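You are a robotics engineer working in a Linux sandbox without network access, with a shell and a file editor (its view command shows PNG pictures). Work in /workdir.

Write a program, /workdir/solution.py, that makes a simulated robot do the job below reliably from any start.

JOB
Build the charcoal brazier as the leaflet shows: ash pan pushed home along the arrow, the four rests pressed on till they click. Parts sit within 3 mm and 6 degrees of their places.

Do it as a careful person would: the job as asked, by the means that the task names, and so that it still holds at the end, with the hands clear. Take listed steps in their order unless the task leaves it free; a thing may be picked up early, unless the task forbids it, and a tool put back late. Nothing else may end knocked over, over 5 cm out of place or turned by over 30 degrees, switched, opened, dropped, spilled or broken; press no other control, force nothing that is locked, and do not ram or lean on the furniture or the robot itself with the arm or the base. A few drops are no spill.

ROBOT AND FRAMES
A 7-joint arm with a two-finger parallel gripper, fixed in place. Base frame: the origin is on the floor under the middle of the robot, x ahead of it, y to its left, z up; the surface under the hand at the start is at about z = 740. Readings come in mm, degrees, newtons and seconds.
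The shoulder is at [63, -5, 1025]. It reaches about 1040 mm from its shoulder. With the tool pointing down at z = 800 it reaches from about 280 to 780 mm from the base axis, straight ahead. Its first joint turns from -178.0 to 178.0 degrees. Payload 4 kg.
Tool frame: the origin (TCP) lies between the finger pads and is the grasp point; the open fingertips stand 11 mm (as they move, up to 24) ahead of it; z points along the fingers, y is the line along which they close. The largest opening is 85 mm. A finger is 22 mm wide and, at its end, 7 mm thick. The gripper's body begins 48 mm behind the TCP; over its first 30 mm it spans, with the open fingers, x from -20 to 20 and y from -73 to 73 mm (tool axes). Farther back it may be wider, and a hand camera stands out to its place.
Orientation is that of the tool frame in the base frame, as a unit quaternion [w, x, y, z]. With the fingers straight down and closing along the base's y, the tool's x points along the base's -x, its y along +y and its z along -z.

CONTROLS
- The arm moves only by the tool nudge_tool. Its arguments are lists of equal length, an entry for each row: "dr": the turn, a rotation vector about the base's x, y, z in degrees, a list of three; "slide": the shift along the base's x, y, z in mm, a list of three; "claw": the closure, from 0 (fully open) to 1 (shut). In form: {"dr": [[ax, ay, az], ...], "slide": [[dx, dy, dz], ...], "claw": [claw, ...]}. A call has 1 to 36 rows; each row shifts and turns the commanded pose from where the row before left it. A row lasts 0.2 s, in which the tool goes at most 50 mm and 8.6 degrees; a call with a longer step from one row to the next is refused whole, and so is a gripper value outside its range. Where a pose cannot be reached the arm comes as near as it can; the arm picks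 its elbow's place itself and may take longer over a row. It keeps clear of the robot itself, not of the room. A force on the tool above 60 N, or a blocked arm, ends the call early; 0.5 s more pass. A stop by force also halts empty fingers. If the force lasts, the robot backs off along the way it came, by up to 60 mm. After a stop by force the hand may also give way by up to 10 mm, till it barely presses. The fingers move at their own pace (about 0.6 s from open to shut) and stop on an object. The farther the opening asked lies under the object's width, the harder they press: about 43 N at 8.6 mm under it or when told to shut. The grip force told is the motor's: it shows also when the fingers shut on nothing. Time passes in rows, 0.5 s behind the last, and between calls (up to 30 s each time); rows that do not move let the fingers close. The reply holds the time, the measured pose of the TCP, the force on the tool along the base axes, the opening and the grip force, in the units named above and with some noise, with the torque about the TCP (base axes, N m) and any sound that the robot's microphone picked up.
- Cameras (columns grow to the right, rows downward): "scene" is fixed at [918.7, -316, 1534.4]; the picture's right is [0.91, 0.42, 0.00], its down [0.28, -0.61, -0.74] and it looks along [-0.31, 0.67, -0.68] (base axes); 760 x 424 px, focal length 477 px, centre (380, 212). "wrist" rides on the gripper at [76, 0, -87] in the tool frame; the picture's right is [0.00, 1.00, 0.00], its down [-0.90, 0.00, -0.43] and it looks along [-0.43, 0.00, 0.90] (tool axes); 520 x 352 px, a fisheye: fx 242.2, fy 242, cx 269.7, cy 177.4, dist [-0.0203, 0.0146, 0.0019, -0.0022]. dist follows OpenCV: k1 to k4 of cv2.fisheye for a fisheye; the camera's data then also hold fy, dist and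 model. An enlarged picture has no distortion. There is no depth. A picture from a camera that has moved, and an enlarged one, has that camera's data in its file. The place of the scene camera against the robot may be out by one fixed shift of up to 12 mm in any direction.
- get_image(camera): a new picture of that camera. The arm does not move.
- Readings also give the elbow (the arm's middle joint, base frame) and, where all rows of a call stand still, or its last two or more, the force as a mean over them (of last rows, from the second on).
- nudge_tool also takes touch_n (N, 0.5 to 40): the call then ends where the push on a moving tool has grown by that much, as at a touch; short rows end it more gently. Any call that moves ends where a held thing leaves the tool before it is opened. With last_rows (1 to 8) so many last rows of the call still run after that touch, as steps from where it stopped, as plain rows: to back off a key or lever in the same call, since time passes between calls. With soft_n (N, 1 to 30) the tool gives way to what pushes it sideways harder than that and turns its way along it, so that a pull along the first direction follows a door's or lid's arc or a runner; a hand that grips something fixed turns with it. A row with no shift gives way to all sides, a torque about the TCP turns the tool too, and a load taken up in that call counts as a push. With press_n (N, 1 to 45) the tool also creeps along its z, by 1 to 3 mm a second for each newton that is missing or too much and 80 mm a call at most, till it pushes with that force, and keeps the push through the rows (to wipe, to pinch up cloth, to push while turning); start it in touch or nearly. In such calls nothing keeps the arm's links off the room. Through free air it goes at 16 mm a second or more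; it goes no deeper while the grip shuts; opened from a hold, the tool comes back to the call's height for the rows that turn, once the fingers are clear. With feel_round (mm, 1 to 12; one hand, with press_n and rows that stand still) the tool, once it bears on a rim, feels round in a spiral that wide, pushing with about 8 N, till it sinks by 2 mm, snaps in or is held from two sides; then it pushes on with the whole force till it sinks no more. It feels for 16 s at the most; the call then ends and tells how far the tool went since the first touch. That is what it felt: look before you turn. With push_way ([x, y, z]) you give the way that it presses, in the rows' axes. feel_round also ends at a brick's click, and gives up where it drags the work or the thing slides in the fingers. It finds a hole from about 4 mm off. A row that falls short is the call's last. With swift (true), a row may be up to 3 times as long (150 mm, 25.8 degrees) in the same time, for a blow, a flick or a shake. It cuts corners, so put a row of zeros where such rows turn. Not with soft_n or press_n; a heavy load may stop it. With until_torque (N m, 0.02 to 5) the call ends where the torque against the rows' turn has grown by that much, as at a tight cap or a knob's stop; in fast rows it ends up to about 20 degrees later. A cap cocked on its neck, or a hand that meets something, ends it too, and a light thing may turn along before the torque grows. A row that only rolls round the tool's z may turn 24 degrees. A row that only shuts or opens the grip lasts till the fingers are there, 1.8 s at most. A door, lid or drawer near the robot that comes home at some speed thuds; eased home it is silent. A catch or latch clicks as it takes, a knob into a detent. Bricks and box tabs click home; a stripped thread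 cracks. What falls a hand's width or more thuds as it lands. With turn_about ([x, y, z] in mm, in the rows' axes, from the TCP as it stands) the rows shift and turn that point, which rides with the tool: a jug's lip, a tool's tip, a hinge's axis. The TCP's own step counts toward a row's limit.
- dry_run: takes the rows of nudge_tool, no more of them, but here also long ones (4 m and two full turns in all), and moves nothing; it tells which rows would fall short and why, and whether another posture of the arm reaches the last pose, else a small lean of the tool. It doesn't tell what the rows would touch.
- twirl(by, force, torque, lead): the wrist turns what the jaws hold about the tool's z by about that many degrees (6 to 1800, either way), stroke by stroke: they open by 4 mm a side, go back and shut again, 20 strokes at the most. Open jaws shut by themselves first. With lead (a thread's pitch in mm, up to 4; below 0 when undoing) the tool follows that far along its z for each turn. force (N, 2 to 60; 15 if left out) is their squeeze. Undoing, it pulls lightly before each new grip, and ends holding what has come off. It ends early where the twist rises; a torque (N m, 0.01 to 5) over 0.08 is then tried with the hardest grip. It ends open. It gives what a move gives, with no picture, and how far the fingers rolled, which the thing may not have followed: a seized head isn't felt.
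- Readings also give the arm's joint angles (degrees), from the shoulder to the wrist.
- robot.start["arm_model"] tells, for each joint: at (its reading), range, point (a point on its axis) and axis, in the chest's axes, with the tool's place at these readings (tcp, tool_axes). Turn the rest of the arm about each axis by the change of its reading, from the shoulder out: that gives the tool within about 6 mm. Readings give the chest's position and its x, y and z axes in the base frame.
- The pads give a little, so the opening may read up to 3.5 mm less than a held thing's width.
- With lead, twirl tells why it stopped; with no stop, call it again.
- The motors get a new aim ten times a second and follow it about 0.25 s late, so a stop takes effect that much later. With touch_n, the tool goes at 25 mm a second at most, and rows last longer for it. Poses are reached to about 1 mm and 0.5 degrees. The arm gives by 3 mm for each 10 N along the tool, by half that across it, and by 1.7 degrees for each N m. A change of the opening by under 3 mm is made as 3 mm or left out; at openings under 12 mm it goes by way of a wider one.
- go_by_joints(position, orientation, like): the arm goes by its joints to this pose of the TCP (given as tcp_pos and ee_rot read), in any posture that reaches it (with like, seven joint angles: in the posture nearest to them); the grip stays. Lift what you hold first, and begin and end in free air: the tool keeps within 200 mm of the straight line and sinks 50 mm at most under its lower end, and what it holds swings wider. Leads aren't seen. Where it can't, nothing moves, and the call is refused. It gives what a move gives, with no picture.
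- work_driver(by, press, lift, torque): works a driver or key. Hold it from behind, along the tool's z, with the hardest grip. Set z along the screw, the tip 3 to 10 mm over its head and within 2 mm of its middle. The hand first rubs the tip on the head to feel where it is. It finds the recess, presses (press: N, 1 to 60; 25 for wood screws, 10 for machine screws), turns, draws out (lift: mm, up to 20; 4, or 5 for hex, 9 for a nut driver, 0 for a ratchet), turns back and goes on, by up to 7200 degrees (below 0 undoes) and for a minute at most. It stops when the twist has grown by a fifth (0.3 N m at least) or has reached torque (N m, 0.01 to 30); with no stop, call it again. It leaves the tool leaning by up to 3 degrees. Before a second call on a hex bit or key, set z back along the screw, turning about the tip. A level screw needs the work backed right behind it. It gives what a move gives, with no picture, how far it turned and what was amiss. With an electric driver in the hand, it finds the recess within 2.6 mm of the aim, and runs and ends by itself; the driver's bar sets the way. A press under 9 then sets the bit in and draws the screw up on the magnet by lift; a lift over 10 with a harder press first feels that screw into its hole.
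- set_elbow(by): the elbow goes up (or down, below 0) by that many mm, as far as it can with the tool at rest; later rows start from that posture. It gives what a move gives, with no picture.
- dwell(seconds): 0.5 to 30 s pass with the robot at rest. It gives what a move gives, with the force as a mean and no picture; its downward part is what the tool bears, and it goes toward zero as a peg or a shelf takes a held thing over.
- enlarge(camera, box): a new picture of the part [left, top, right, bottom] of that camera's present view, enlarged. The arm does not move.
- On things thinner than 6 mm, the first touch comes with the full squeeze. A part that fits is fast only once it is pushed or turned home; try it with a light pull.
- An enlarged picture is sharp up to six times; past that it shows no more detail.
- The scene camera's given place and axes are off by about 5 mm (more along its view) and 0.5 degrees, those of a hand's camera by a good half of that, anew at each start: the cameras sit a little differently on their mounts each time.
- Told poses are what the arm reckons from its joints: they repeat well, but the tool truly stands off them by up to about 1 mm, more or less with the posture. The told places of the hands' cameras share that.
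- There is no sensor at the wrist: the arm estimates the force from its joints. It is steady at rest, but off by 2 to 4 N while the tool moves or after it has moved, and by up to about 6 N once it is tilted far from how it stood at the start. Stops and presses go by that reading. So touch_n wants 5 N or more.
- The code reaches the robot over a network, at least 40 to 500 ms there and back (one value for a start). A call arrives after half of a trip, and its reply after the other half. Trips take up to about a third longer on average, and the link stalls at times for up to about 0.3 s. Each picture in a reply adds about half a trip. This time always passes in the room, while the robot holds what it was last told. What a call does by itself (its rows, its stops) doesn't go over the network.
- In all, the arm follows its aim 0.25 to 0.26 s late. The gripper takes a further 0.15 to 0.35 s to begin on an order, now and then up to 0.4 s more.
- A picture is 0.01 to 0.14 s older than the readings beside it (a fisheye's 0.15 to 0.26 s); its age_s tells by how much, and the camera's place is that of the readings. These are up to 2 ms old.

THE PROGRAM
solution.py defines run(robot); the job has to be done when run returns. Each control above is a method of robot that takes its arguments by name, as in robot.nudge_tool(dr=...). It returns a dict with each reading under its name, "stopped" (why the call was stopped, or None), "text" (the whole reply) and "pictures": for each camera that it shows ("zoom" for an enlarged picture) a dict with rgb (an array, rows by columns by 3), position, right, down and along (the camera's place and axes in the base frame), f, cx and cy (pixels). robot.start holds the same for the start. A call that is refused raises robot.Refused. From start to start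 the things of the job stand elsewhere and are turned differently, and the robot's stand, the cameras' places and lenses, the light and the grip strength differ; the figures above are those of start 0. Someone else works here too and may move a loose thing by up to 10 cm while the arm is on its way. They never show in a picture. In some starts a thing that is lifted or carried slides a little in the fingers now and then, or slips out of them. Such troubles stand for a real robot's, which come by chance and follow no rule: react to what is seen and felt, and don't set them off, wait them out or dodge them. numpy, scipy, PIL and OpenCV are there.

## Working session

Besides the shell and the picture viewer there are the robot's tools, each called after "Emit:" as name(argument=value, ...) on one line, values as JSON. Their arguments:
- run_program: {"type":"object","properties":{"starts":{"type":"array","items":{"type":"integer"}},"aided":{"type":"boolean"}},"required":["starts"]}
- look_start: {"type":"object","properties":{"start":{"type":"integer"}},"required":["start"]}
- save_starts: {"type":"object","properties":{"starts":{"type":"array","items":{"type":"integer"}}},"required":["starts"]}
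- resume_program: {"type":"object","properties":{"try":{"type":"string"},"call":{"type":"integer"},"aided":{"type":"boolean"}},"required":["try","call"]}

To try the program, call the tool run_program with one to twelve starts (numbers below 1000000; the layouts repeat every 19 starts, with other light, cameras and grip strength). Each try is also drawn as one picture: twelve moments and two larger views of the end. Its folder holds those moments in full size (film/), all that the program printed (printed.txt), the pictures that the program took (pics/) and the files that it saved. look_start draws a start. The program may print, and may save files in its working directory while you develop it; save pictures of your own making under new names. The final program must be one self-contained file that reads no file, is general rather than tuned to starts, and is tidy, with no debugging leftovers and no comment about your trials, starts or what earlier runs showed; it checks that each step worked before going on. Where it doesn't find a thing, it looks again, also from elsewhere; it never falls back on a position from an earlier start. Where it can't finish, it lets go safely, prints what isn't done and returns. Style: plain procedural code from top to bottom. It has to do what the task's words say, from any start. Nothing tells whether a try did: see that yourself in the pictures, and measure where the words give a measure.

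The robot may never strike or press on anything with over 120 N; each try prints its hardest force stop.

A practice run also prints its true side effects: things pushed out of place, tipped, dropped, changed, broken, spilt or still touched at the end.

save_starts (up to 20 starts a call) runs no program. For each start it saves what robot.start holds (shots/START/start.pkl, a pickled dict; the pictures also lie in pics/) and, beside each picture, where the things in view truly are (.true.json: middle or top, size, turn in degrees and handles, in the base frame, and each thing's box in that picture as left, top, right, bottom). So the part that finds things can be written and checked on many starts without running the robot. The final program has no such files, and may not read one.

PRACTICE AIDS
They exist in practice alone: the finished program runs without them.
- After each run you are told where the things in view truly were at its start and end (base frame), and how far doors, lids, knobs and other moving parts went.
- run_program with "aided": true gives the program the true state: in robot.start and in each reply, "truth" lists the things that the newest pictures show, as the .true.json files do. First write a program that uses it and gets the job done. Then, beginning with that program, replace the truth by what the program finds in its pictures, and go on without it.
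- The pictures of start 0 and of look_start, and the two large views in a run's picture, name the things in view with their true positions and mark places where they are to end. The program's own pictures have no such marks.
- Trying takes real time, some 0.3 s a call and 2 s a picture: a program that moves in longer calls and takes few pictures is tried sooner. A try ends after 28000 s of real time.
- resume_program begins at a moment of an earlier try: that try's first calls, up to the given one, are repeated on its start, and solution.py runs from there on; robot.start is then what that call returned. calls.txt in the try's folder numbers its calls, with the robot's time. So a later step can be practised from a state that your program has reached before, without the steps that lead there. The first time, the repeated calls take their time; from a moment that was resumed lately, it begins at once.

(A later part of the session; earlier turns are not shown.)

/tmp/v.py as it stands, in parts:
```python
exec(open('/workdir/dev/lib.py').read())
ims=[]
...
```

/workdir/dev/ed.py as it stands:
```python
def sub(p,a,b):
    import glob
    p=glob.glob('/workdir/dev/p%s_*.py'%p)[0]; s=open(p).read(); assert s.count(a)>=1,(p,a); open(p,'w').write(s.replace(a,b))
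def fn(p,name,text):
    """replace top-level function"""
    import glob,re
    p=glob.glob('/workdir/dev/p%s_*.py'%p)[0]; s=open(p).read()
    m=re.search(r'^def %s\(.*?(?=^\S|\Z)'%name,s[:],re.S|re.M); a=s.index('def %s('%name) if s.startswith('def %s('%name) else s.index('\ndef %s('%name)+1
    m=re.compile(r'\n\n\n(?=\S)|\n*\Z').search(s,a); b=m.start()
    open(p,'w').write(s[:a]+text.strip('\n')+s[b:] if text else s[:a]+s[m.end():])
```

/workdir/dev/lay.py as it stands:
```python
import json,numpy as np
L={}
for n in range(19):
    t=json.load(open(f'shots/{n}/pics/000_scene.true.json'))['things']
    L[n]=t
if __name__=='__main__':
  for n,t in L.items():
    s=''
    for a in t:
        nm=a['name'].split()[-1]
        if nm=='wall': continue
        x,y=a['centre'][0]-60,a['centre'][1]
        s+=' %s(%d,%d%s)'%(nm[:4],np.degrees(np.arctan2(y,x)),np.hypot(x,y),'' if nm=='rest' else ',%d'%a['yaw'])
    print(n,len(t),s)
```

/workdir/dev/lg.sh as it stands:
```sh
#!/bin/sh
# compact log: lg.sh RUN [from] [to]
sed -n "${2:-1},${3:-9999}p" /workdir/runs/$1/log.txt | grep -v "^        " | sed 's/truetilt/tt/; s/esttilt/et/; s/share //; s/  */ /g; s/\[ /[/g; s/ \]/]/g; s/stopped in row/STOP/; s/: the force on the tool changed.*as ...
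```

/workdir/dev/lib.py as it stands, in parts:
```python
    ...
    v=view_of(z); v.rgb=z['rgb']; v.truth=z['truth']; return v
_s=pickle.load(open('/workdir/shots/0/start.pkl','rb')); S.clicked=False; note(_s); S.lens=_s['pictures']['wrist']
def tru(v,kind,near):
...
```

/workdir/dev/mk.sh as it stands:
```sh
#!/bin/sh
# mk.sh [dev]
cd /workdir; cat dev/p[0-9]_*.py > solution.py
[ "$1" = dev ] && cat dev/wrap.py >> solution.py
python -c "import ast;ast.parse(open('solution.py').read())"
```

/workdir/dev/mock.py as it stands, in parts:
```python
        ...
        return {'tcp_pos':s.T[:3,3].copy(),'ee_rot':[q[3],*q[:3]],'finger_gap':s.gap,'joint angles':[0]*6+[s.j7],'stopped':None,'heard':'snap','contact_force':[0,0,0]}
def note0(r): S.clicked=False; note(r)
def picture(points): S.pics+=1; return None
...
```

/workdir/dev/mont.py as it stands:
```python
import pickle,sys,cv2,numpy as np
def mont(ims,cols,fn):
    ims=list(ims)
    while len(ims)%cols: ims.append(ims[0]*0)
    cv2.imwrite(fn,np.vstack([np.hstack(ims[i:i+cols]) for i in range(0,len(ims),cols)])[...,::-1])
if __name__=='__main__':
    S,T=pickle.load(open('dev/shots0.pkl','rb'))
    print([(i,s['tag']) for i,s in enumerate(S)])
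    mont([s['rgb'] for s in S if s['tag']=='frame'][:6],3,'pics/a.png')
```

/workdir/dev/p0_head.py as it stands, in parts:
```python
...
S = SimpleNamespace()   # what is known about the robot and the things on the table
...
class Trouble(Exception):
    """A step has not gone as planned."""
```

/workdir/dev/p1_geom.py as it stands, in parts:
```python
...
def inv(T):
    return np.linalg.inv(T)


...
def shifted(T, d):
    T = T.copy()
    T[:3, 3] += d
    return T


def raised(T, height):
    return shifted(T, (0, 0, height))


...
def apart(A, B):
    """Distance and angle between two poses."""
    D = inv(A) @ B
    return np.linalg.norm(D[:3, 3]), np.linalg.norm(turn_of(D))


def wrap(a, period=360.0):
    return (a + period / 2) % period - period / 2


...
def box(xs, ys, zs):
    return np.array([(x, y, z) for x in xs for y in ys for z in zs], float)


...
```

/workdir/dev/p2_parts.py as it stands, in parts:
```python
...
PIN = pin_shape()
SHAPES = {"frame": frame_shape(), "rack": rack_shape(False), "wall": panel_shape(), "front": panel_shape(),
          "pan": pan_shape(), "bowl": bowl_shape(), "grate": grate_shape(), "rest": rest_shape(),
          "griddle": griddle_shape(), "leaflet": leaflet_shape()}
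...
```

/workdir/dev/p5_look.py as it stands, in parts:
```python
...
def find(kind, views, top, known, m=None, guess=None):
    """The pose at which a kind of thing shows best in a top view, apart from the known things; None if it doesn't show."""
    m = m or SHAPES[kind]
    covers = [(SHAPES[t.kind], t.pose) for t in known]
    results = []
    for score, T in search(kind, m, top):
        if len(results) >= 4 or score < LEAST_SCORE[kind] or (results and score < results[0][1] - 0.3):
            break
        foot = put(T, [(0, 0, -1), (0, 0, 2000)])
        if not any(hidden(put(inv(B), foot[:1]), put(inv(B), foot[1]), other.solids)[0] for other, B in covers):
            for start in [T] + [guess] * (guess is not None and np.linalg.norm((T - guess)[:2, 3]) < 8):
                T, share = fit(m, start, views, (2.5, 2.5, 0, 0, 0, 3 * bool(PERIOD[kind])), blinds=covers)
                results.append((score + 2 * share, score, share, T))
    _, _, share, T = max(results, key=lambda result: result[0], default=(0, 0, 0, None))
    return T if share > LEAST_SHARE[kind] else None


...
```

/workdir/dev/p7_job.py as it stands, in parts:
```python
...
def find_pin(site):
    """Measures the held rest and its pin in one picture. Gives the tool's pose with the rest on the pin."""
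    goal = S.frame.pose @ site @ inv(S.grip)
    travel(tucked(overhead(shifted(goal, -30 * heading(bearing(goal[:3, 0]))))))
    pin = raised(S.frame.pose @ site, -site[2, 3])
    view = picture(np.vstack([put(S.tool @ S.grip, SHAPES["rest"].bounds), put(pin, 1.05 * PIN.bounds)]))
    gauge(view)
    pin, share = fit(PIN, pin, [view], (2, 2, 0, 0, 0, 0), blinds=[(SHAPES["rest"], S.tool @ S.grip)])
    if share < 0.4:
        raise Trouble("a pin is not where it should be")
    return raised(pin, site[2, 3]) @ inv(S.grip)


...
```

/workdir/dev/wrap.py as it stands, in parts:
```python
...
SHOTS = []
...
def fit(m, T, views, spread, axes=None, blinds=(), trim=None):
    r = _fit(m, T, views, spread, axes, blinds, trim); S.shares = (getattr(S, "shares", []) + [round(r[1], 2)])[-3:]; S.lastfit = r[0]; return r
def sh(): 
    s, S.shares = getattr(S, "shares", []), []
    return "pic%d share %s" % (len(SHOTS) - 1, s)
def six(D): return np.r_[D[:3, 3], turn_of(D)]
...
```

View /tmp/a.png

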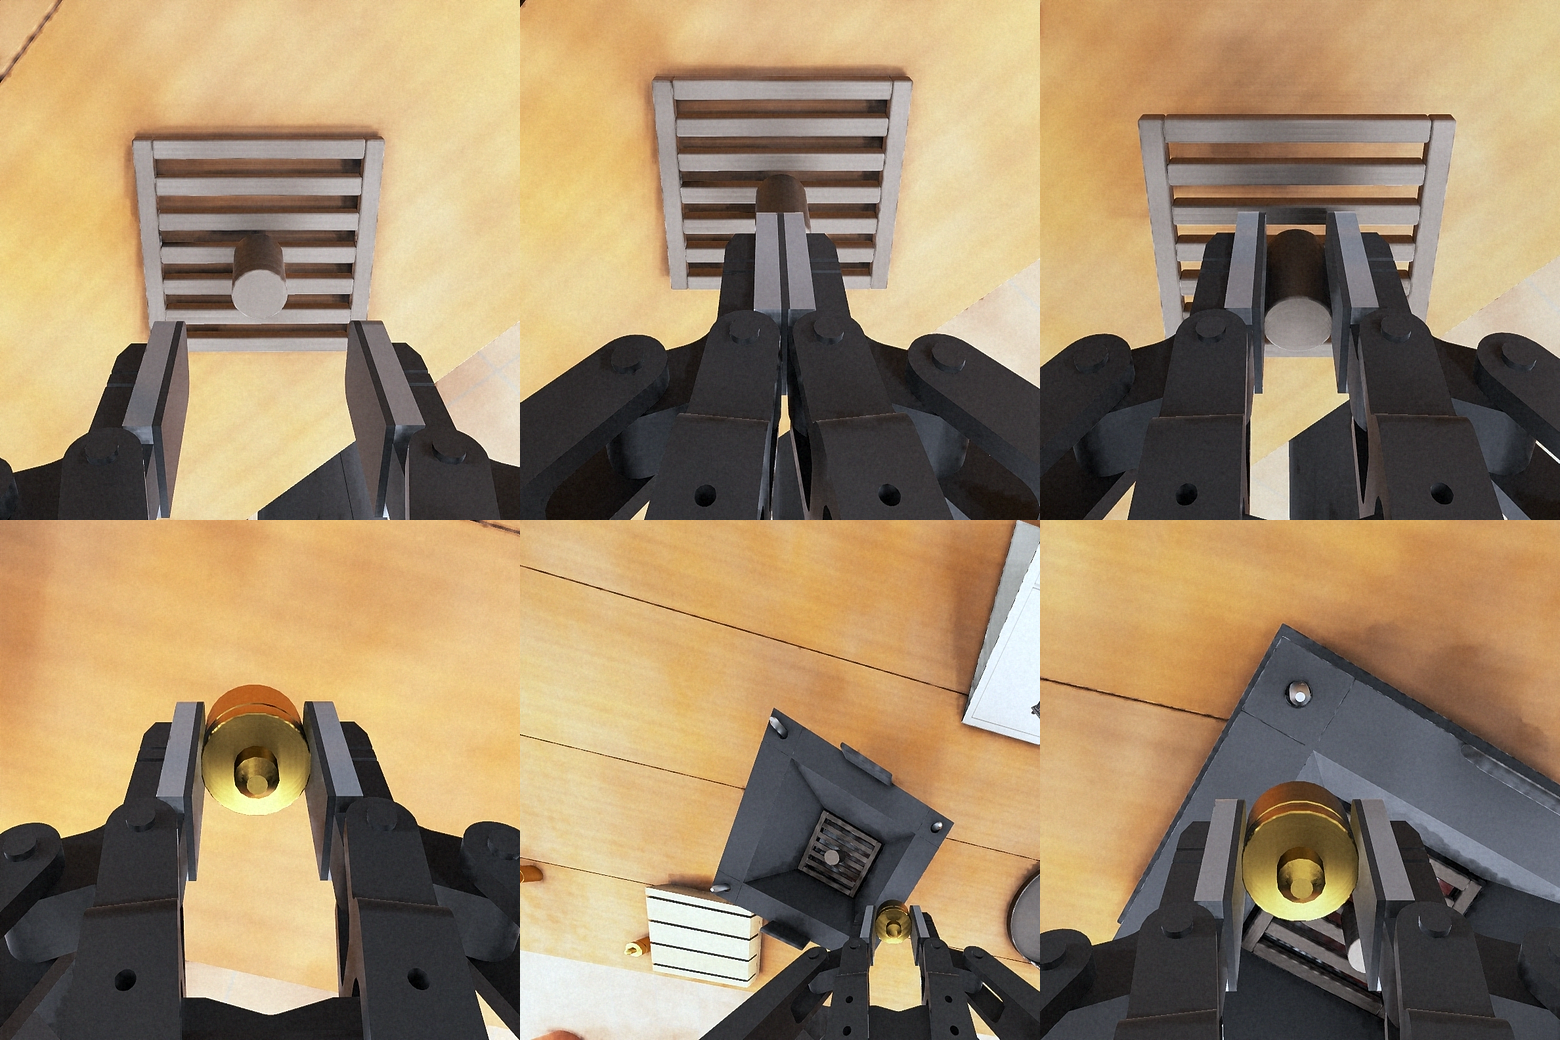

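```bash
cd /workdir; export OMP_NUM_THREADS=1 OPENBLAS_NUM_THREADS=1; sed -i 's/S.clicked=False; note(_s)/S.clicked=False; S.held=None; note(_s)/' dev/lib.py; sed -i 's/def note0(r): S.clicked=False;/def note0(r): S.clicked=False; S.held=None;/' dev/mock.py; python /tmp/v.py
```

```text
recal 013_start8 [514.35 303.15] 0.9175488352775574 [ 80.19   0.34 -85.77]
013_start8 69 h 24 rest err [ 0.24 -0.23  1.36] 0.59 pin [1.4  0.75 0.49] [ 0.49 -0.29  0.65] [-0.74 -1.67  0.49]
013_start8 71 h 23 rest err [-0.13 -1.    1.05] 0.56 pin [1.69 0.66 0.54] [ 0.74 -0.35  0.54] [-0.03 -1.22  0.4 ]
013_start8 73 h 24 rest err [-0.37 -0.44  0.94] 0.56 pin [ 1.55 -0.11  0.57] [ 1.06 -0.66  0.65] [ 0.3  -1.49  0.53]
013_start8 78 h 24 rest err [ 0.12 -0.84  0.57] 0.55 pin [ 1.75 -0.13  0.46] [ 1.32 -0.63  0.63] [-0.17 -2.38  0.44]
013_start8 80 h 23 rest err [-0.56 -0.5   0.69] 0.54 pin [1.31 1.19 0.47] [0.53 0.28 0.61] [-0.73 -1.15  0.38]
013_start8 82 h 23 rest err [ 0.24 -1.81  0.3 ] 0.56 pin [1.23 0.14 0.49] [ 0.79 -0.35  0.48] [ 0.82 -0.32  0.48]
013_start8 87 h 23 rest err [-0.1  -0.62  1.01] 0.54 pin [0.88 0.19 0.61] [ 0.53 -0.23  0.7 ] [ 0.48 -0.31  0.78]
013_start8 89 h 23 rest err [-0.42 -1.08  0.42] 0.55 pin [1.06 0.39 0.51] [-0.29 -1.07  0.53] [-0.29 -1.07  0.55]
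013_start8 91 h 23 rest err [ 0.03 -1.01  1.06] 0.55 pin [2.33 1.47 0.47] [ 1.   -0.04  0.64] [ 0.24 -0.9   0.61]
013_start8 98 h 24 rest err [-0.61 -0.32  0.75] 0.53 pin [1.43 0.6  0.53] [ 0.57 -0.42  0.75] [ 0.58 -0.42  0.78]
013_start8 100 h 24 rest err [ 0.33 -0.12  1.03] 0.58 pin [1.51 1.07 0.59] [0.69 0.21 0.65] [-0.24 -0.75  0.65]
013_start8 102 h 24 rest err [ 0.04 -0.63  1.27] 0.59 pin [1.14 0.61 0.6 ] [-0.43 -1.16  0.54] [-0.12 -0.79  0.54]
grate 0 [546.62  85.59] 0.7214712500572205
grate 3 [546.62  85.6 ] 0.7188820838928223
grate 5.5 [552.54  85.32] 0.5529273152351379Traceback (most recent call last):
  File "/tmp/v.py", line 11, in <module>
    spot(t,[v],surroundings(t,30)); print(t.pose[:2,3])
    ~~~~^^^^^^^^^^^^^^^^^^^^^^^^^^
  File "SRC", line 1028, in spot
  File "SRC", line 938, in find
TypeError: can't multiply sequence by non-int of type 'numpy.bool'
```

```bash
cd /workdir; export OMP_NUM_THREADS=1 OPENBLAS_NUM_THREADS=1; python - <<'E'
import sys; sys.path.insert(0,'/workdir/dev')
from ed import *
sub(5,"for start in [T] + [guess] * (guess is not None and np.linalg.norm((T - guess)[:2, 3]) < 8):","for start in (T, guess) if guess is not None and np.linalg.norm((T - guess)[:2, 3]) < 8 else (T,):")
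E
python /tmp/v.py | tail -n +14
```

```text
grate 0 [546.62  85.59] 0.7214712500572205
grate 3 [546.62  85.6 ] 0.7188820838928223
grate 5.5 [552.54  85.32] 0.5529273152351379
[546.62  85.59]
grate 0 [547.1   83.61] 0.7521750926971436
grate 3 [547.1   83.61] 0.755245566368103
grate 5.5 [553.03  83.63] 0.5532684922218323
[547.1   83.61]
015_start42 69 h 24 rest err [ 0.23 -1.32  1.73] 0.92 pin [0.82 3.07 0.29] [-0.29 -0.2   0.57] [-0.67 -1.36  0.77]
015_start42 74 h 23 rest err [-0.74 -0.71  2.27] 0.91 pin [-0.53  2.39  0.55] [-2.09 -0.1   0.61] [-0.9  -1.38  0.85]
015_start42 79 h 25 rest err [-0.53 -1.32  1.87] 0.9 pin [3.39 2.61 0.18] [-0.22 -0.45  0.54] [-0.54 -1.44  0.86]
015_start42 84 h 24 rest err [ 0.25 -0.73  1.88] 0.9 pin [-0.8  -1.54  0.85] [-1.91 -0.21  0.57] [-0.8  -1.57  0.85]
015_start42 89 h 24 rest err [-0.34 -1.04  2.24] 0.92 pin [-1.07  0.33  0.49] [-0.71 -1.33  0.91] [-0.7  -1.34  0.91]
015_start42 94 h 24 rest err [-0.14 -1.12  1.15] 0.9 pin [-0.36 -0.01  0.57] [-1.84  0.25  0.64] [-0.74 -1.21  0.86]
```

View /tmp/a.png

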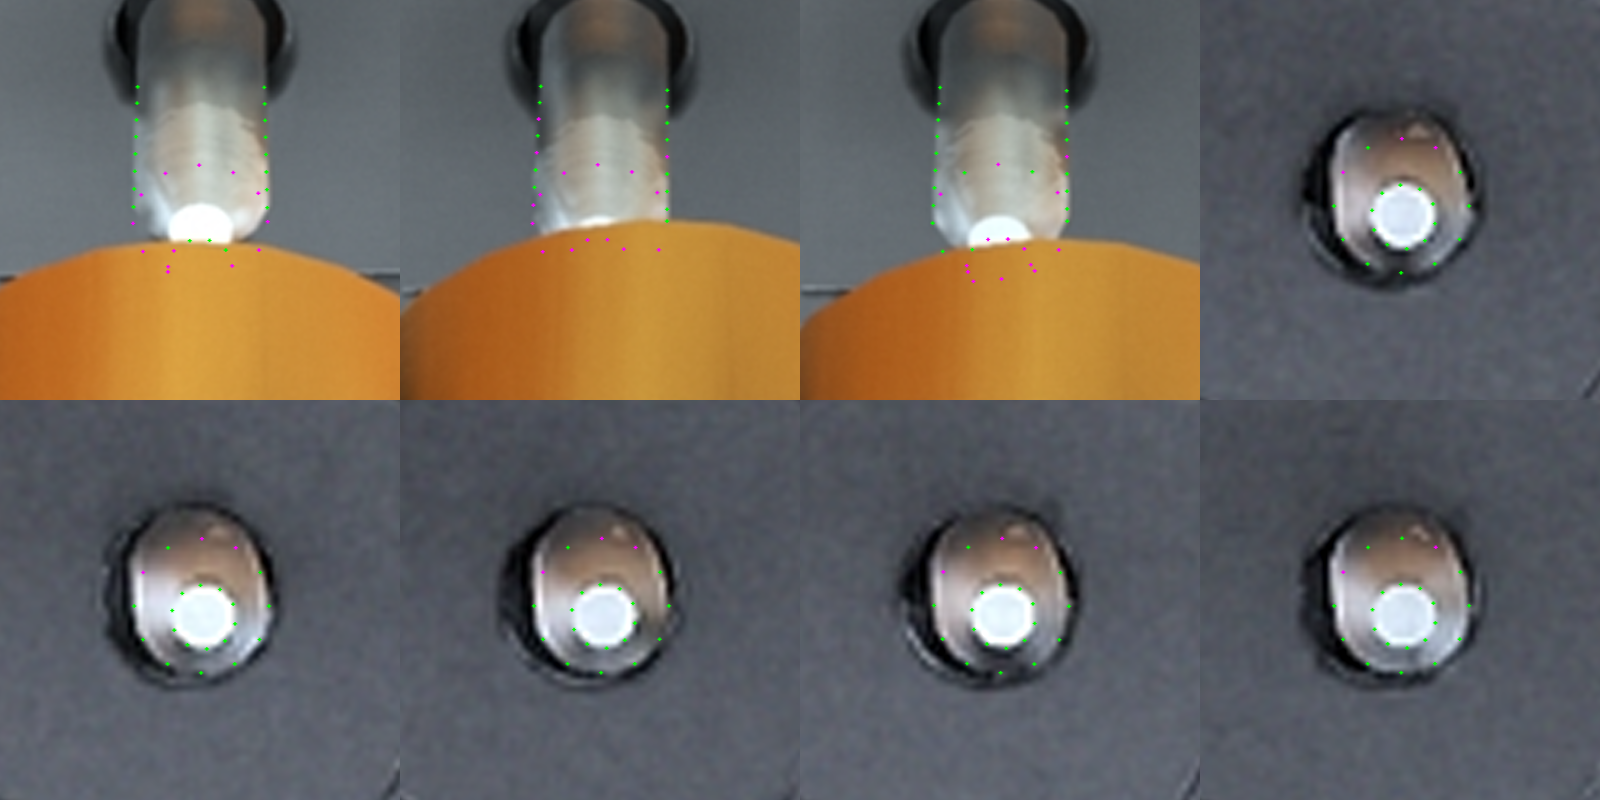

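```bash
cd /workdir; export OMP_NUM_THREADS=1 OPENBLAS_NUM_THREADS=1; python - <<'E'
import sys; sys.path.insert(0,'/workdir/dev')
from ed import *
sub(7,'''    pin, share = fit(PIN, pin, [view], (2, 2, 0, 0, 0, 0), blinds=[(SHAPES["rest"], S.tool @ S.grip)])
    if share < 0.4:
        raise Trouble("a pin is not where it should be")
    return raised(pin, site[2, 3]) @ inv(S.grip)
''','''    steps = np.arange(-3, 4, 1.5)
    results = [fit(PIN, shifted(pin, d), [view], (0.7, 0.7, 0, 0, 0, 0), blinds=[(SHAPES["rest"], S.tool @ S.grip)])
               for d in box(steps, steps, (0,))]
    seen, share = max(results, key=lambda result: result[1] - 0.03 * apart(pin, result[0])[0])
    return raised(seen if share > 0.5 else pin, site[2, 3]) @ inv(S.grip)
''')
s=open('/workdir/dev/wrap.py').read()
s=s.replace('''S.shares = (getattr(S, "shares", []) + [round(r[1], 2)])[-3:]''','''S.shares = (getattr(S, "shares", []) + [round(r[1], 2)])[-25:]''').replace('''(len(SHOTS) - 1, s)''','''(len(SHOTS) - 1, s[-3:] if len(s) < 25 else max(s))''')
open('/workdir/dev/wrap.py','w').write(s)
E
dev/mk.sh dev
```

```text
(no output)
```

Emit:
run_program(starts=[40,42], aided=true)

```text
start 40: the program ran to its end; ended at 894 s after 661 calls; force stops 0; side effects: none; picture: runs/016_start40/film.png
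truly, at the start (base frame, mm): brazier frame middle [573.0, 303.0, 803.0], turned 22.0 degrees; brazier front middle [200.0, 313.0, 793.0], turned -45.0 degrees; brazier wall middle [228.0, 342.0, 793.0], turned -45.0 degrees; brazier wall middle [259.0, 373.0, 793.0], turned -45.0 degrees; brazier wall middle [287.0, 401.0, 793.0], turned -45.0 degrees; ash pan middle [436.0, 161.0, 757.0], turned 53.0 degrees; fire bowl middle [446.0, 548.0, 775.0], turned 119.0 degrees; fire grate middle [680.0, -112.0, 756.0], turned 18.0 degrees; round griddle middle [750.0, 106.0, 760.0], turned 51.0 degrees; griddle rest middle [295.0, 465.0, 755.0], turned 132.0 degrees; griddle rest middle [157.0, 429.0, 755.0], turned 122.0 degrees; griddle rest middle [242.0, 569.0, 755.0], turned -110.0 degrees; griddle rest middle [495.0, 52.0, 755.0], turned -125.0 degrees
truly, at the end (base frame, mm): brazier frame middle [573.0, 303.0, 803.0], turned 22.0 degrees; brazier front middle [600.0, 234.0, 803.0], turned -158.0 degrees; brazier wall middle [546.0, 373.0, 803.0], turned -158.0 degrees; brazier wall middle [503.0, 276.0, 803.0], turned -68.0 degrees; ash pan middle [583.0, 279.0, 775.0], turned 22.0 degrees; fire bowl middle [573.0, 304.0, 836.0], turned 21.0 degrees; fire grate middle [574.0, 304.0, 820.0], turned 22.0 degrees; round griddle middle [750.0, 106.0, 760.0], turned 51.0 degrees; griddle rest middle [296.0, 467.0, 755.0], turned 134.0 degrees; griddle rest middle [157.0, 429.0, 755.0], turned 122.0 degrees; griddle rest middle [242.0, 569.0, 755.0], turned -110.0 degrees; griddle rest middle [495.0, 52.0, 755.0], turned -125.0 degrees
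Trying again: the rest does not go into its place
Trying again: the rest does not go into its place
Trying again: the rest does not go into its place
Trying again: the rest does not go into its place
Trying again: the rest does not go into its place
Trying again: the rest does not go into its place
Trying again: the rest does not go into its place
Trying again: the rest does not go into its place
Stopped: the rest does not go into its place. Not done: rest, rest, rest, rest, griddle

start 42: the program ran to its end; ended at 1010 s after 694 calls; force stops 0; side effects: none; picture: runs/016_start42/film.png
truly, at the start (base frame, mm): brazier frame middle [540.0, 381.0, 803.0], turned 49.0 degrees; brazier front middle [200.0, 384.0, 793.0], turned -45.0 degrees; brazier wall middle [228.0, 412.0, 793.0], turned -45.0 degrees; brazier wall middle [259.0, 443.0, 793.0], turned -45.0 degrees; brazier wall middle [287.0, 472.0, 793.0], turned -45.0 degrees; ash pan middle [427.0, 224.0, 757.0], turned 137.0 degrees; fire bowl middle [469.0, 655.0, 775.0], turned -115.0 degrees; fire grate middle [547.0, 86.0, 756.0], turned -1.0 degrees; round griddle middle [776.0, 133.0, 760.0], turned -137.0 degrees; griddle rest middle [362.0, 302.0, 755.0], turned -127.0 degrees; griddle rest middle [131.0, 476.0, 755.0], turned -144.0 degrees; griddle rest middle [71.0, 662.0, 755.0], turned 82.0 degrees; griddle rest middle [716.0, -37.0, 755.0], turned 88.0 degrees
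truly, at the end (base frame, mm): brazier frame middle [518.0, 413.0, 803.0], turned 27.0 degrees; brazier front middle [552.0, 347.0, 803.0], turned -153.0 degrees; brazier wall middle [485.0, 480.0, 803.0], turned -153.0 degrees; brazier wall middle [451.0, 379.0, 803.0], turned -64.0 degrees; ash pan middle [529.0, 390.0, 775.0], turned 27.0 degrees; fire bowl middle [517.0, 412.0, 836.0], turned -153.0 degrees; fire grate middle [517.0, 412.0, 820.0], turned 26.0 degrees; round griddle middle [776.0, 133.0, 760.0], turned -137.0 degrees; griddle rest middle [551.0, 514.0, 868.0], turned -171.0 degrees; griddle rest middle [417.0, 447.0, 868.0], turned -139.0 degrees; griddle rest middle [346.0, 498.0, 753.0], turned 162.0 degrees; griddle rest middle [636.0, 302.0, 753.0], turned 25.0 degrees
Trying again: the pan has left the fingers
Trying again: the rest does not go into its place
Trying again: the rest has left the fingers
Trying again: the rest has left the fingers
Trying again: the rest does not go into its place
Trying again: the rest has left the fingers
Trying again: the rest does not go into its place
Trying again: the rest does not go into its place
Trying again: the rest does not go into its place
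Trying again: the rest has left the fingers
Trying again: the fingers have not closed on the rest
Trying again: the fingers have not closed on the rest
Trying again: the fingers have not closed on the rest
Trying again: the fingers have not closed on the rest
Stopped: the fingers have not closed on the rest. Not done: rest, rest, griddle
```

```bash
cd /workdir; dev/lg.sh 016_start40 | awk '/======== rest/{p=1} p' | head -60; echo; dev/lg.sh 016_start42 | awk '/======== rest/{p=1} p' | grep -v "confirm\|install\|set_down\|recover" | head -150
```

```text
 338 install ======== rest #229
 342 confirm rest True pic48 [0.85] err [-0.2 0.7 -1.2] yaw -0.0 tt 0 et 0.0
 342 confirm rest True pic48 [0.85] err [-0.2 1.1 -1.3] yaw -0.0 tt 0 et 0.0
 342 confirm rest True pic48 [0.8] err [0.2 0.3 -1.2] yaw 0.0 tt 0 et 0.0
 348 spot rest True pic49 [0.93, 0.93] err [-0.1 0.7 -1.2] yaw 0.0 tt 0 et 0.0
 349 #239 rows 8 tcp [292.3 462.4 767.6] F [1.2 -0.8 1.3] gap 43.9 touch 13.0 
 351 feel short -0.3
 352 grasp rest True gap 25.2 lean 12 j7 2
 354 gauge pic50 [0.88, 0.87] moved [1.3 -0.4 -1. -0.1 -0.2 -0.2] err [0.2 0.4 -1.5] yaw 0.0 tt 0 et 0.2 TRUEoff [1.1 -0.4 -2.5]
 360 confirm frame True pic51 [0.85] err [0.5 1.4 -2.] yaw -0.5 tt 0 et 0.0
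 363 gauge pic52 [0.87, 0.89] moved [1.4 -0.4 -1.1 -0.1 -0.2 -0.1] err [0.1 -0.1 -1.] yaw -0.0 tt 0 et 0.2 TRUEoff [1.5 -0.5 -2.1]
 363 find_pin pic52 0.8 off [-1.2 -1.]
 365 #252 rows 6 tcp [611.6 396.2 883.1] F [-0.1 0.9 1.1] gap 25.2 touch 10 
 367 feel short -0.7
 367 #253 rows 6 tcp [612.1 397. 880.5] F [-7.3 -4.9 18.7] gap 25.2 touch 30 
 368 feel short 13.4
 373 confirm frame True pic53 [0.85] err [0.7 1.1 -2.] yaw -0.5 tt 0 et 0.0
 376 gauge pic54 [0.89, 0.88] moved [1.5 -0.4 -1.1 0. -0.6 0.] err [-0.7 0.3 -1.1] yaw -0.0 tt 0 et 0.2 TRUEoff [1.7 0.3 -2.1]
 376 find_pin pic54 0.84 off [-1.6 -0.9]
 378 #263 rows 6 tcp [612.4 397.4 884.] F [0.9 -0.2 1.4] gap 25.2 touch 10 
 380 feel short 0.0
 380 #264 rows 6 tcp [612.3 397.4 880.6] F [-5.6 -4.8 17.1] gap 25.2 touch 30 
 382 feel short 13.6
 386 confirm frame True pic55 [0.85] err [0.5 1.3 -2.] yaw -0.5 tt 0 et 0.0
 390 gauge pic56 [0.88, 0.88] moved [1.5 -0.4 -1.1 -0. -0.6 -0.] err [-0.8 -0.3 -1.6] yaw 0.0 tt 0 et 0.4 TRUEoff [2.3 0.1 -2.5]
 390 find_pin pic56 0.97 off [-1.5 -1.]
 391 #274 rows 5 tcp [612.2 396.6 884.7] F [0. -0.2 1.2] gap 25.2 touch 10 
 393 feel short 0.4
 393 #275 rows 6 tcp [612.2 396.6 880.5] F [-5.8 -2.9 17.7] gap 25.2 touch 30 
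 395 feel short 13.8
 395 !! install #276 the rest does not go into its place
 395 recover #276
 395 set_down #276
 402 #280 rows 7 tcp [293.6 462.5 767.5] F [2.9 -0.2 3.8] gap 25.2 touch 13.0 
 404 feel short 1.3
 408 install ======== rest #283
 411 confirm rest True pic57 [0.79] err [0.3 0.6 -1.2] yaw 0.0 tt 0 et 0.0
 411 confirm rest True pic57 [0.84] err [0.4 1.4 -1.3] yaw -0.0 tt 0 et 0.0
 411 confirm rest True pic57 [0.71] err [1. 0.6 -1.2] yaw -0.0 tt 0 et 0.0
 416 spot rest True pic58 [0.9, 0.9] err [-0.5 0.5 -1.2] yaw 0.0 tt 0 et 0.0
 417 #293 rows 9 tcp [293.8 463.6 768.4] F [2.3 -0.4 0.8] gap 44.5 touch 13.0 
 420 feel short 0.1
 421 grasp rest True gap 25.2 lean 12 j7 3
 424 gauge pic59 [0.9, 0.89] moved [0.3 -0.4 -0.5 -0.1 -0.2 -0.1] err [0.1 0.8 -1.5] yaw -0.0 tt 0 et 0.2 TRUEoff [-0.1 -0.1 -2.]
 430 confirm frame True pic60 [0.88] err [0.7 1. -2.] yaw -0.5 tt 0 et 0.0
 433 gauge pic61 [0.86, 0.86] moved [0.4 -0.4 -0.6 -0. -0.3 -0.3] err [-0.1 0.8 -0.4] yaw 0.0 tt 0 et 0.4 TRUEoff [-0.1 0.1 -1.1]
 433 find_pin pic61 0.9 off [-1.4 -0.7]
 434 #306 rows 5 tcp [612.1 397.6 885.5] F [2.6 -0.4 1.1] gap 25.2 touch 10 
 436 feel short 0.4
 436 #307 rows 7 tcp [612.9 398.1 881.3] F [-3.3 -3.7 16.4] gap 25.2 touch 30 
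 438 feel short 13.8
 443 confirm frame True pic62 [0.88] err [0.8 1.2 -2.] yaw -0.5 tt 0 et 0.0
 446 gauge pic63 [0.87, 0.83] moved [0.4 -0.4 -0.6 -0. -0.3 -0.1] err [-0.4 0.6 -1.3] yaw 0.0 tt 0 et 0.4 TRUEoff [0.4 0.3 -1.8]
 446 find_pin pic63 0.86 off [-1.5 -0.8]
 448 #317 rows 6 tcp [612.8 398.3 884.2] F [0.4 -1. -0.1] gap 25.2 touch 10 
 450 feel short -0.1
 450 #318 rows 6 tcp [612.9 397.9 881.7] F [-3.7 -4.8 16.7] gap 25.2 touch 30 
 451 feel short 13.5
 456 confirm frame True pic64 [0.85] err [0.8 1.5 -2.] yaw -0.5 tt 0 et 0.0
 459 gauge pic65 [0.9, 0.9] moved [0.3 -0.4 -0.5 0. -0.4 -0.] err [0. 0.2 -1.6] yaw 0.0 tt 1 et 0.3 TRUEoff [0.4 -0.3 -2.1]

 428 spot rest True pic55 [0.9, 0.9] err [-0.5 -1. -1.2] yaw 0.0 tt 0 et 0.0
 429 #275 rows 8 tcp [359.6 298.4 768.4] F [-1.6 0.5 0.4] gap 44.0 touch 13.0 
 432 feel short -0.4
 434 grasp rest True gap 25.7 lean 12 j7 48
 436 gauge pic56 [0.94, 0.95] moved [-0.4 0.4 0.1 -0.2 0.1 -0.] err [-0.3 -0.9 -1.] yaw 0.0 tt 0 et 0.2 TRUEoff [0.8 0.2 -0.7]
 445 gauge pic58 [0.93, 0.93] moved [0.1 0.4 -0.4 -0. -0.3 -0.1] err [0.3 -0.7 -0.7] yaw -0.0 tt 0 et 0.2 TRUEoff [0.6 -0.2 -1.1]
 445 find_pin pic58 0.82 off [0.8 0.7]
 447 #288 rows 5 tcp [548.8 510.8 885.2] F [-0.8 -0.3 -0.6] gap 25.7 touch 10 
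 449 feel short -0.1
 449 #289 rows 6 tcp [549.5 511.1 881.1] F [-3.5 -2.6 13.2] gap 25.7 touch 30 
 450 feel short 12.9
 459 gauge pic60 [0.9, 0.9] moved [-0.1 0.5 0.5 0. -2.8 -0.1] err [0.1 -1.2 -1.3] yaw -0.0 tt 2 et 2.6 TRUEoff [0.3 -0.3 -0.6]
 459 find_pin pic60 0.89 off [0.8 0.6]
 461 #299 rows 6 tcp [548.5 510.8 884.9] F [-1.9 0. 0.] gap 25.1 touch 10 
 463 feel short -0.8
 463 #300 rows 6 tcp [549.5 510.7 882.6] F [-7.3 -4.3 16.2] gap 25.1 touch 30 
 465 feel short 13.7
 474 gauge pic62 [0.92, 0.92] moved [-0. 0.5 0.5 0.1 -3.4 -0.] err [-0. -1.5 -1.4] yaw 0.0 tt 0 et 0.6 TRUEoff [0.6 -0.3 -0.5]
 474 find_pin pic62 0.86 off [1.2 0.7]
 476 #310 rows 5 tcp [549.1 511.2 885.4] F [-0.5 0.4 -0.1] gap 25.1 touch 10 
 478 feel short 0.0
 478 #311 rows 6 tcp [549. 510.9 882.4] F [-5.1 -5.5 15.1] gap 25.1 touch 30 
 479 feel short 14.0
 486 #316 rows 7 tcp [359.3 297.6 769.5] F [-1.9 0.4 4.5] gap 25.1 touch 13.0 
 488 feel short 2.2
 503 spot rest True pic64 [0.89, 0.88] err [-1.1 -1.4 -1.3] yaw 0.0 tt 0 et 0.0
 504 #329 rows 9 tcp [359.1 297.1 768.5] F [-0.6 0.6 0.7] gap 44.3 touch 13.0 
 506 feel short 0.4
 508 grasp rest True gap 25.1 lean 12 j7 50
 510 gauge pic65 [0.9, 0.9] moved [0.2 0.4 0.1 -0.2 -0.2 -0.1] err [-0.2 -1. -0.8] yaw 0.0 tt 0 et 0.1 TRUEoff [1.3 0.1 -0.5]
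 510 #334 rows 7 tcp [360.2 297.7 918.6] F [-0.8 0.5 -1.2] gap 0.0 touch None STOP 7: the held thing left the tool; the commande thud
 513 !! move #334 the rest has left the fingers
 517 spot rest True pic66 [0.96] err [-0.6 -1. -1.2] yaw -0.0 tt 0 et 0.0
 524 spot rest True pic67 [0.9, 0.9] err [-0.9 -1.4 -1.3] yaw -0.0 tt 0 et 0.0
 525 #345 rows 8 tcp [444.4 233.7 768.3] F [-0.9 1. -0.3] gap 43.7 touch 13.0 
 528 feel short -0.3
 529 grasp rest True gap 25.7 lean 12 j7 31
 531 gauge pic68 [0.86, 0.87] moved [-0.3 0.4 0. -0.2 0. -0.2] err [-1.3 -1.4 -1.3] yaw 0.0 tt 0 et 0.2 TRUEoff [1.8 -0.1 -0.8]
 541 gauge pic70 [0.9, 0.9] moved [0.2 0.4 -0.5 -0.2 -0.4 -0.1] err [-0.6 -1.6 -1.4] yaw -0.0 tt 0 et 0.1 TRUEoff [1.5 -0.7 -1.6]
 541 find_pin pic70 0.95 off [0.2 0.6]
 542 #358 rows 5 tcp [548.1 512.1 884.3] F [-0.5 0.6 -2.1] gap 25.7 touch 10 
 544 feel short -0.9
 544 #359 rows 6 tcp [548.2 511.8 879.7] F [-3.2 0. 12.3] gap 24.8 touch 30 snap
 546 feel short 11.4
 553 sits True pic71 [0.93] off [0.5 1.3 0.3 -0.4 0.1 0.] | err [0.2 -1. -1.9] yaw -0.0 tt 0 et 0.4
 565 spot rest True pic73 [0.97, 0.97] err [0.4 -1.7 -1.2] yaw 0.0 tt 0 et 0.0
 566 #375 rows 8 tcp [71.5 660.8 767.5] F [-0.3 0. 0.5] gap 44.3 touch 13.0 
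 568 feel short 0.6
 570 grasp rest True gap 25.1 lean 0 j7 -20
 572 gauge pic74 [0.87, 0.84] moved [-0.4 0.4 0.2 -0.2 -0.4 -0.1] err [0.7 -1.5 -1.9] yaw -0.0 tt 0 et 0.2 TRUEoff [0.6 -0.9 -1.7]
 572 #380 rows 7 tcp [72.2 660. 874.8] F [0.1 0.7 0.5] gap 0.0 touch None STOP 5: the held thing left the tool; the commande 
 574 !! move #380 the rest has left the fingers
 580 spot rest True pic75 [0.66] err [-1.1 -3.3 0.8] yaw -0.0 tt 90 et 0.0
 586 spot rest True pic76 [0.34, 0.32] err [-0.2 -5.2 0.7] yaw -0.0 tt 90 et 0.0
 587 #392 rows 9 tcp [117.1 672.3 766.7] F [-0.1 0.5 0.6] gap 44.3 touch 13.0 
 590 feel short -1.9
 592 grasp rest True gap 25.1 lean 12 j7 -18
 594 gauge pic77 [0.34, 0.33] moved [-1.1 -0.7 -2.3 -0.3 -0.7 -0.1] err [-2.7 -4.7 1.9] yaw -0.0 tt 90 et 1.1 TRUEoff [3.6 -0.6 0.7]
 603 gauge pic79 [0.33, 0.39] moved [-0.7 -0.6 -2.5 0.3 -0.8 0.1] err [-3.1 -3.9 3.] yaw -0.0 tt 89 et 0.9 TRUEoff [3.2 -0.2 1.5]
 603 find_pin pic79 0.82 off [0.5 1.]
 606 #406 rows 6 tcp [417. 443.9 892.8] F [-0.3 1.2 0.4] gap 25.1 touch 10 STOP 6 touch much a 
 608 feel short 9.7
 614 gauge pic81 [0.4, 0.39] moved [-0.7 -0.7 -2.6 0.3 -0.3 -0.1] err [-3.6 -4. 2.5] yaw -0.0 tt 89 et 0.4 TRUEoff [3.9 0. 1.]
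 614 find_pin pic81 0.82 off [0.8 0.9]
 615 #415 rows 6 tcp [417.3 443.1 892.4] F [-0.6 0.2 0.4] gap 25.1 touch 10 STOP 6 touch much a 
 618 feel short 9.7
 623 gauge pic83 [0.34, 0.35] moved [-0.8 -0.7 -2.7 0.2 -0. -0.] err [-3.8 -3.5 2.8] yaw -0.0 tt 90 et 0.2 TRUEoff [3.5 0.5 1.1]
 623 find_pin pic83 0.88 off [1. 1.3]
 625 #424 rows 6 tcp [418.2 444.3 892.6] F [-0.7 1.1 0.2] gap 25.1 touch 10 STOP 6 touch much a 
 627 feel short 9.6
 634 #428 rows 7 tcp [119.1 673.9 767.5] F [0.1 -0.9 3.6] gap 25.1 touch 13.0 
 636 feel short 3.0
 655 spot rest True pic85 [0.94, 0.94] err [-1.6 -1. -1.3] yaw 0.0 tt 0 et 0.0
 656 #441 rows 8 tcp [715.2 -37.9 766.] F [0.6 -0.1 -0.5] gap 44.3 touch 13.0 
 658 feel short -0.8
 660 grasp rest True gap 25.7 lean 0 j7 44
 663 gauge pic86 [0.84, 0.85] moved [0. 0.5 -0.6 0.2 -0.4 0.1] err [-0.8 -0.4 -0.7] yaw 0.0 tt 0 et 0.3 TRUEoff [0.8 0.5 -1.3]
 666 #447 rows 16 tcp [555.7 431.5 925.1] F [-0.3 0.1 -0.5] gap 0.0 touch None STOP 13: the held thing left the tool; the command 
 669 !! move #447 the rest has left the fingers
 682 spot rest True pic88 [0.93, 0.93] err [0.4 -1. -1.3] yaw 0.0 tt 0 et 0.0
 683 #458 rows 8 tcp [131.5 475.6 767.2] F [0.1 0.1 1.3] gap 44.3 touch 13.0 
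 685 feel short 0.2
 687 grasp rest True gap 25.7 lean 0 j7 39
 689 gauge pic89 [0.88, 0.87] moved [0.1 0.3 -0.5 -0.2 -0.3 0.1] err [0. -0.7 -1.4] yaw -0.0 tt 0 et 0.2 TRUEoff [0.6 0.7 -1.9]
 698 gauge pic91 [0.87, 0.88] moved [0.3 0.3 -0.7 -0.2 -0.5 0.2] err [0.7 0. -0.4] yaw 0.0 tt 0 et 0.4 TRUEoff [0.5 -0.3 -1.1]
 698 find_pin pic91 0.81 off [1. 1.5]
 700 #471 rows 6 tcp [416.6 445.6 882.4] F [-0.5 0.5 -0.9] gap 25.7 touch 10 
 702 feel short -0.5
 702 #472 rows 6 tcp [416.4 446.5 875.8] F [-4.6 -2.8 15.3] gap 25.1 touch 30 snap
 704 feel short 10.4
 712 sits True pic92 [0.9] off [0.7 1.7 -0.2 -0.1 -0.3 -0.] | err [-0.3 -0.8 -2.4] yaw 0.0 tt 0 et 0.3
 726 spot rest True pic94 [0.25, 0.28] err [-2.5 -5.9 0.7] yaw -0.0 tt 90 et 0.0
 727 #488 rows 9 tcp [117.6 671.8 767.5] F [-1.3 1.3 0.8] gap 44.3 touch 13.0 
 729 feel short -0.7
 731 grasp rest True gap 25.1 lean 12 j7 -21
 734 gauge pic95 [0.38, 0.4] moved [0.3 -0.4 -0.9 0.4 -0.6 0.1] err [-2.6 -4.4 1.9] yaw 0.0 tt 90 et 1.0 TRUEoff [4.8 -0.4 2.]
 743 gauge pic97 [0.39, 0.42] moved [0.2 -0.7 -1.1 -0.3 0.7 -0.1] err [-4. -4. 1.9] yaw -0.0 tt 90 et 1.3 TRUEoff [5.4 0.5 2.]
 743 find_pin pic97 0.85 off [0.7 0.8]
 745 #501 rows 6 tcp [483.1 308.1 893.] F [-0.5 0.4 0.3] gap 25.1 touch 10 STOP 6 touch much a 
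 748 feel short 8.8
 753 gauge pic99 [0.38, 0.4] moved [0.5 -0.7 -1.3 -0.2 0.2 -0.] err [-3.3 -3.7 2.4] yaw 0.0 tt 91 et 0.5 TRUEoff [4.9 0.1 2.1]
 753 find_pin pic99 0.88 off [1.1 1.1]
 755 #510 rows 5 tcp [484.2 309.1 893.] F [-0.4 0.3 0.5] gap 25.1 touch 10 STOP 5 touch much a 
 757 feel short 8.8
 763 gauge pic101 [0.39, 0.36] moved [0.5 -0.6 -1.2 -0.4 0.1 -0.1] err [-3.4 -4.4 1.9] yaw -0.0 tt 91 et 0.5 TRUEoff [5.5 -0.1 1.8]
 763 find_pin pic101 0.88 off [0.8 0.9]
 765 #519 rows 6 tcp [482.9 308.8 893.2] F [-0.3 1. 1.9] gap 25.1 touch 10 STOP 6 touch much a 
 766 feel short 9.4
 774 #523 rows 7 tcp [118.3 671.2 767.9] F [-0.7 1. 2.5] gap 25.1 touch 13.0 
 776 feel short 2.0
 790 spot rest True pic103 [0.3, 0.35] err [-2.2 -4.8 0.7] yaw -0.0 tt 90 et 0.0
 791 #536 rows 9 tcp [117.9 672. 769.] F [-1.1 0.8 -0.4] gap 44.3 touch 13.0 
 794 feel short 0.4
 796 grasp rest True gap 25.1 lean 12 j7 -23
 798 gauge pic104 [0.32, 0.38] moved [-0.1 -0.4 -0.3 0.1 -0.2 0.] err [-2.9 -4.5 2.6] yaw -0.0 tt 90 et 0.1 TRUEoff [4.5 -0.2 3.4]
 808 gauge pic106 [0.35, 0.38] moved [-0. -0.5 -0.3 0.1 -0.4 0.] err [-3.3 -4.3 2.3] yaw -0.0 tt 90 et 0.2 TRUEoff [4.7 -0.2 3.1]
 808 find_pin pic106 0.85 off [0.9 0.8]
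 810 #549 rows 5 tcp [483. 308.5 894.5] F [-2. 0.6 0.3] gap 25.1 touch 10 STOP 5 touch much a 
 811 feel short 9.1
 817 gauge pic108 [0.33, 0.35] moved [-0.3 -0.5 -0.1 0.2 -0. 0.1] err [-3.2 -4.6 2.2] yaw -0.0 tt 90 et 0.4 TRUEoff [4.7 -0.4 3.2]
 817 find_pin pic108 0.89 off [1.2 0.9]
 819 #558 rows 6 tcp [484.3 308.9 894.6] F [-0.6 1.9 0.4] gap 25.1 touch 10 STOP 6 touch much a 
 821 feel short 9.2
 826 gauge pic110 [0.39, 0.35] moved [0.4 -0.5 -0.1 0.2 -2.8 0.] err [-3.8 -3.6 2.1] yaw -0.0 tt 91 et 2.9 TRUEoff [4.3 0.6 3.]
 826 find_pin pic110 0.83 off [0.8 0.9]
 829 #568 rows 6 tcp [482.3 308.2 894.5] F [-2. 0.3 0.2] gap 25.1 touch 10 STOP 6 touch much a 
 831 feel short 9.6
 838 #572 rows 7 tcp [119.1 671.1 769.3] F [-0.9 0.7 2.1] gap 25.1 touch 13.0 
 840 feel short 2.0
 854 spot rest True pic112 [0.25, 0.29] err [-2.1 -4.3 0.7] yaw -0.0 tt 90 et 0.0
 855 #585 rows 9 tcp [119.3 672.1 768.4] F [-0.9 0.1 0.7] gap 44.3 touch 13.0 
 858 feel short -0.1
 860 grasp rest True gap 25.1 lean 12 j7 -25
 862 gauge pic113 [0.37, 0.37] moved [0.9 -0.6 -1.7 1.1 -0.9 0.3] err [-2.1 -3.6 3.3] yaw 0.0 tt 90 et 1.3 TRUEoff [4. -0.9 2.4]
 872 gauge pic115 [0.36, 0.29] moved [-1.2 -0.5 -0.5 -0.1 1.9 -0.] err [-3.3 -4.6 1.2] yaw 0.0 tt 89 et 3.5 TRUEoff [4.5 -0.3 2.]
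 872 find_pin pic115 0.84 off [1.3 1.3]
 875 #599 rows 6 tcp [483.6 310.1 894.] F [-1.7 0.3 1.] gap 25.1 touch 10 STOP 6 touch much a 
 877 feel short 9.2
 884 gauge pic117 [0.39, 0.38] moved [0.4 -0.5 -0.7 0.4 -3.3 -0.2] err [-3.4 -3.9 2.5] yaw 0.0 tt 92 et 5.5 TRUEoff [4.2 -0. 2.7]
 884 find_pin pic117 0.96 off [1.2 0.9]
 886 #609 rows 6 tcp [482.6 309. 893.5] F [-1.5 -0.1 -0.2] gap 25.1 touch 10 STOP 6 touch much a 
 888 feel short 9.4
 894 gauge pic119 [0.35, 0.33] moved [-0.9 -0.2 -0.6 0.6 0.9 0.2] err [-3.5 -4.6 1.7] yaw 0.0 tt 88 et 4.2 TRUEoff [4.5 -0.1 2.6]
 894 find_pin pic119 0.95 off [0.7 1.]
 896 #618 rows 6 tcp [483.3 310.2 893.8] F [-0.7 0.6 0.2] gap 25.1 touch 10 STOP 6 touch much a 
 898 feel short 8.4
 905 #622 rows 7 tcp [120.3 673. 768.7] F [-0.6 0.5 1.6] gap 25.1 touch 13.0 
 907 feel short 1.7
 921 spot rest True pic121 [0.28, 0.29] err [-3.9 -4. 0.7] yaw -0.0 tt 90 et 0.0
 922 #635 rows 9 tcp [119.4 673.1 766.9] F [-0.4 0.3 -0.7] gap 44.3 touch 13.0 
```

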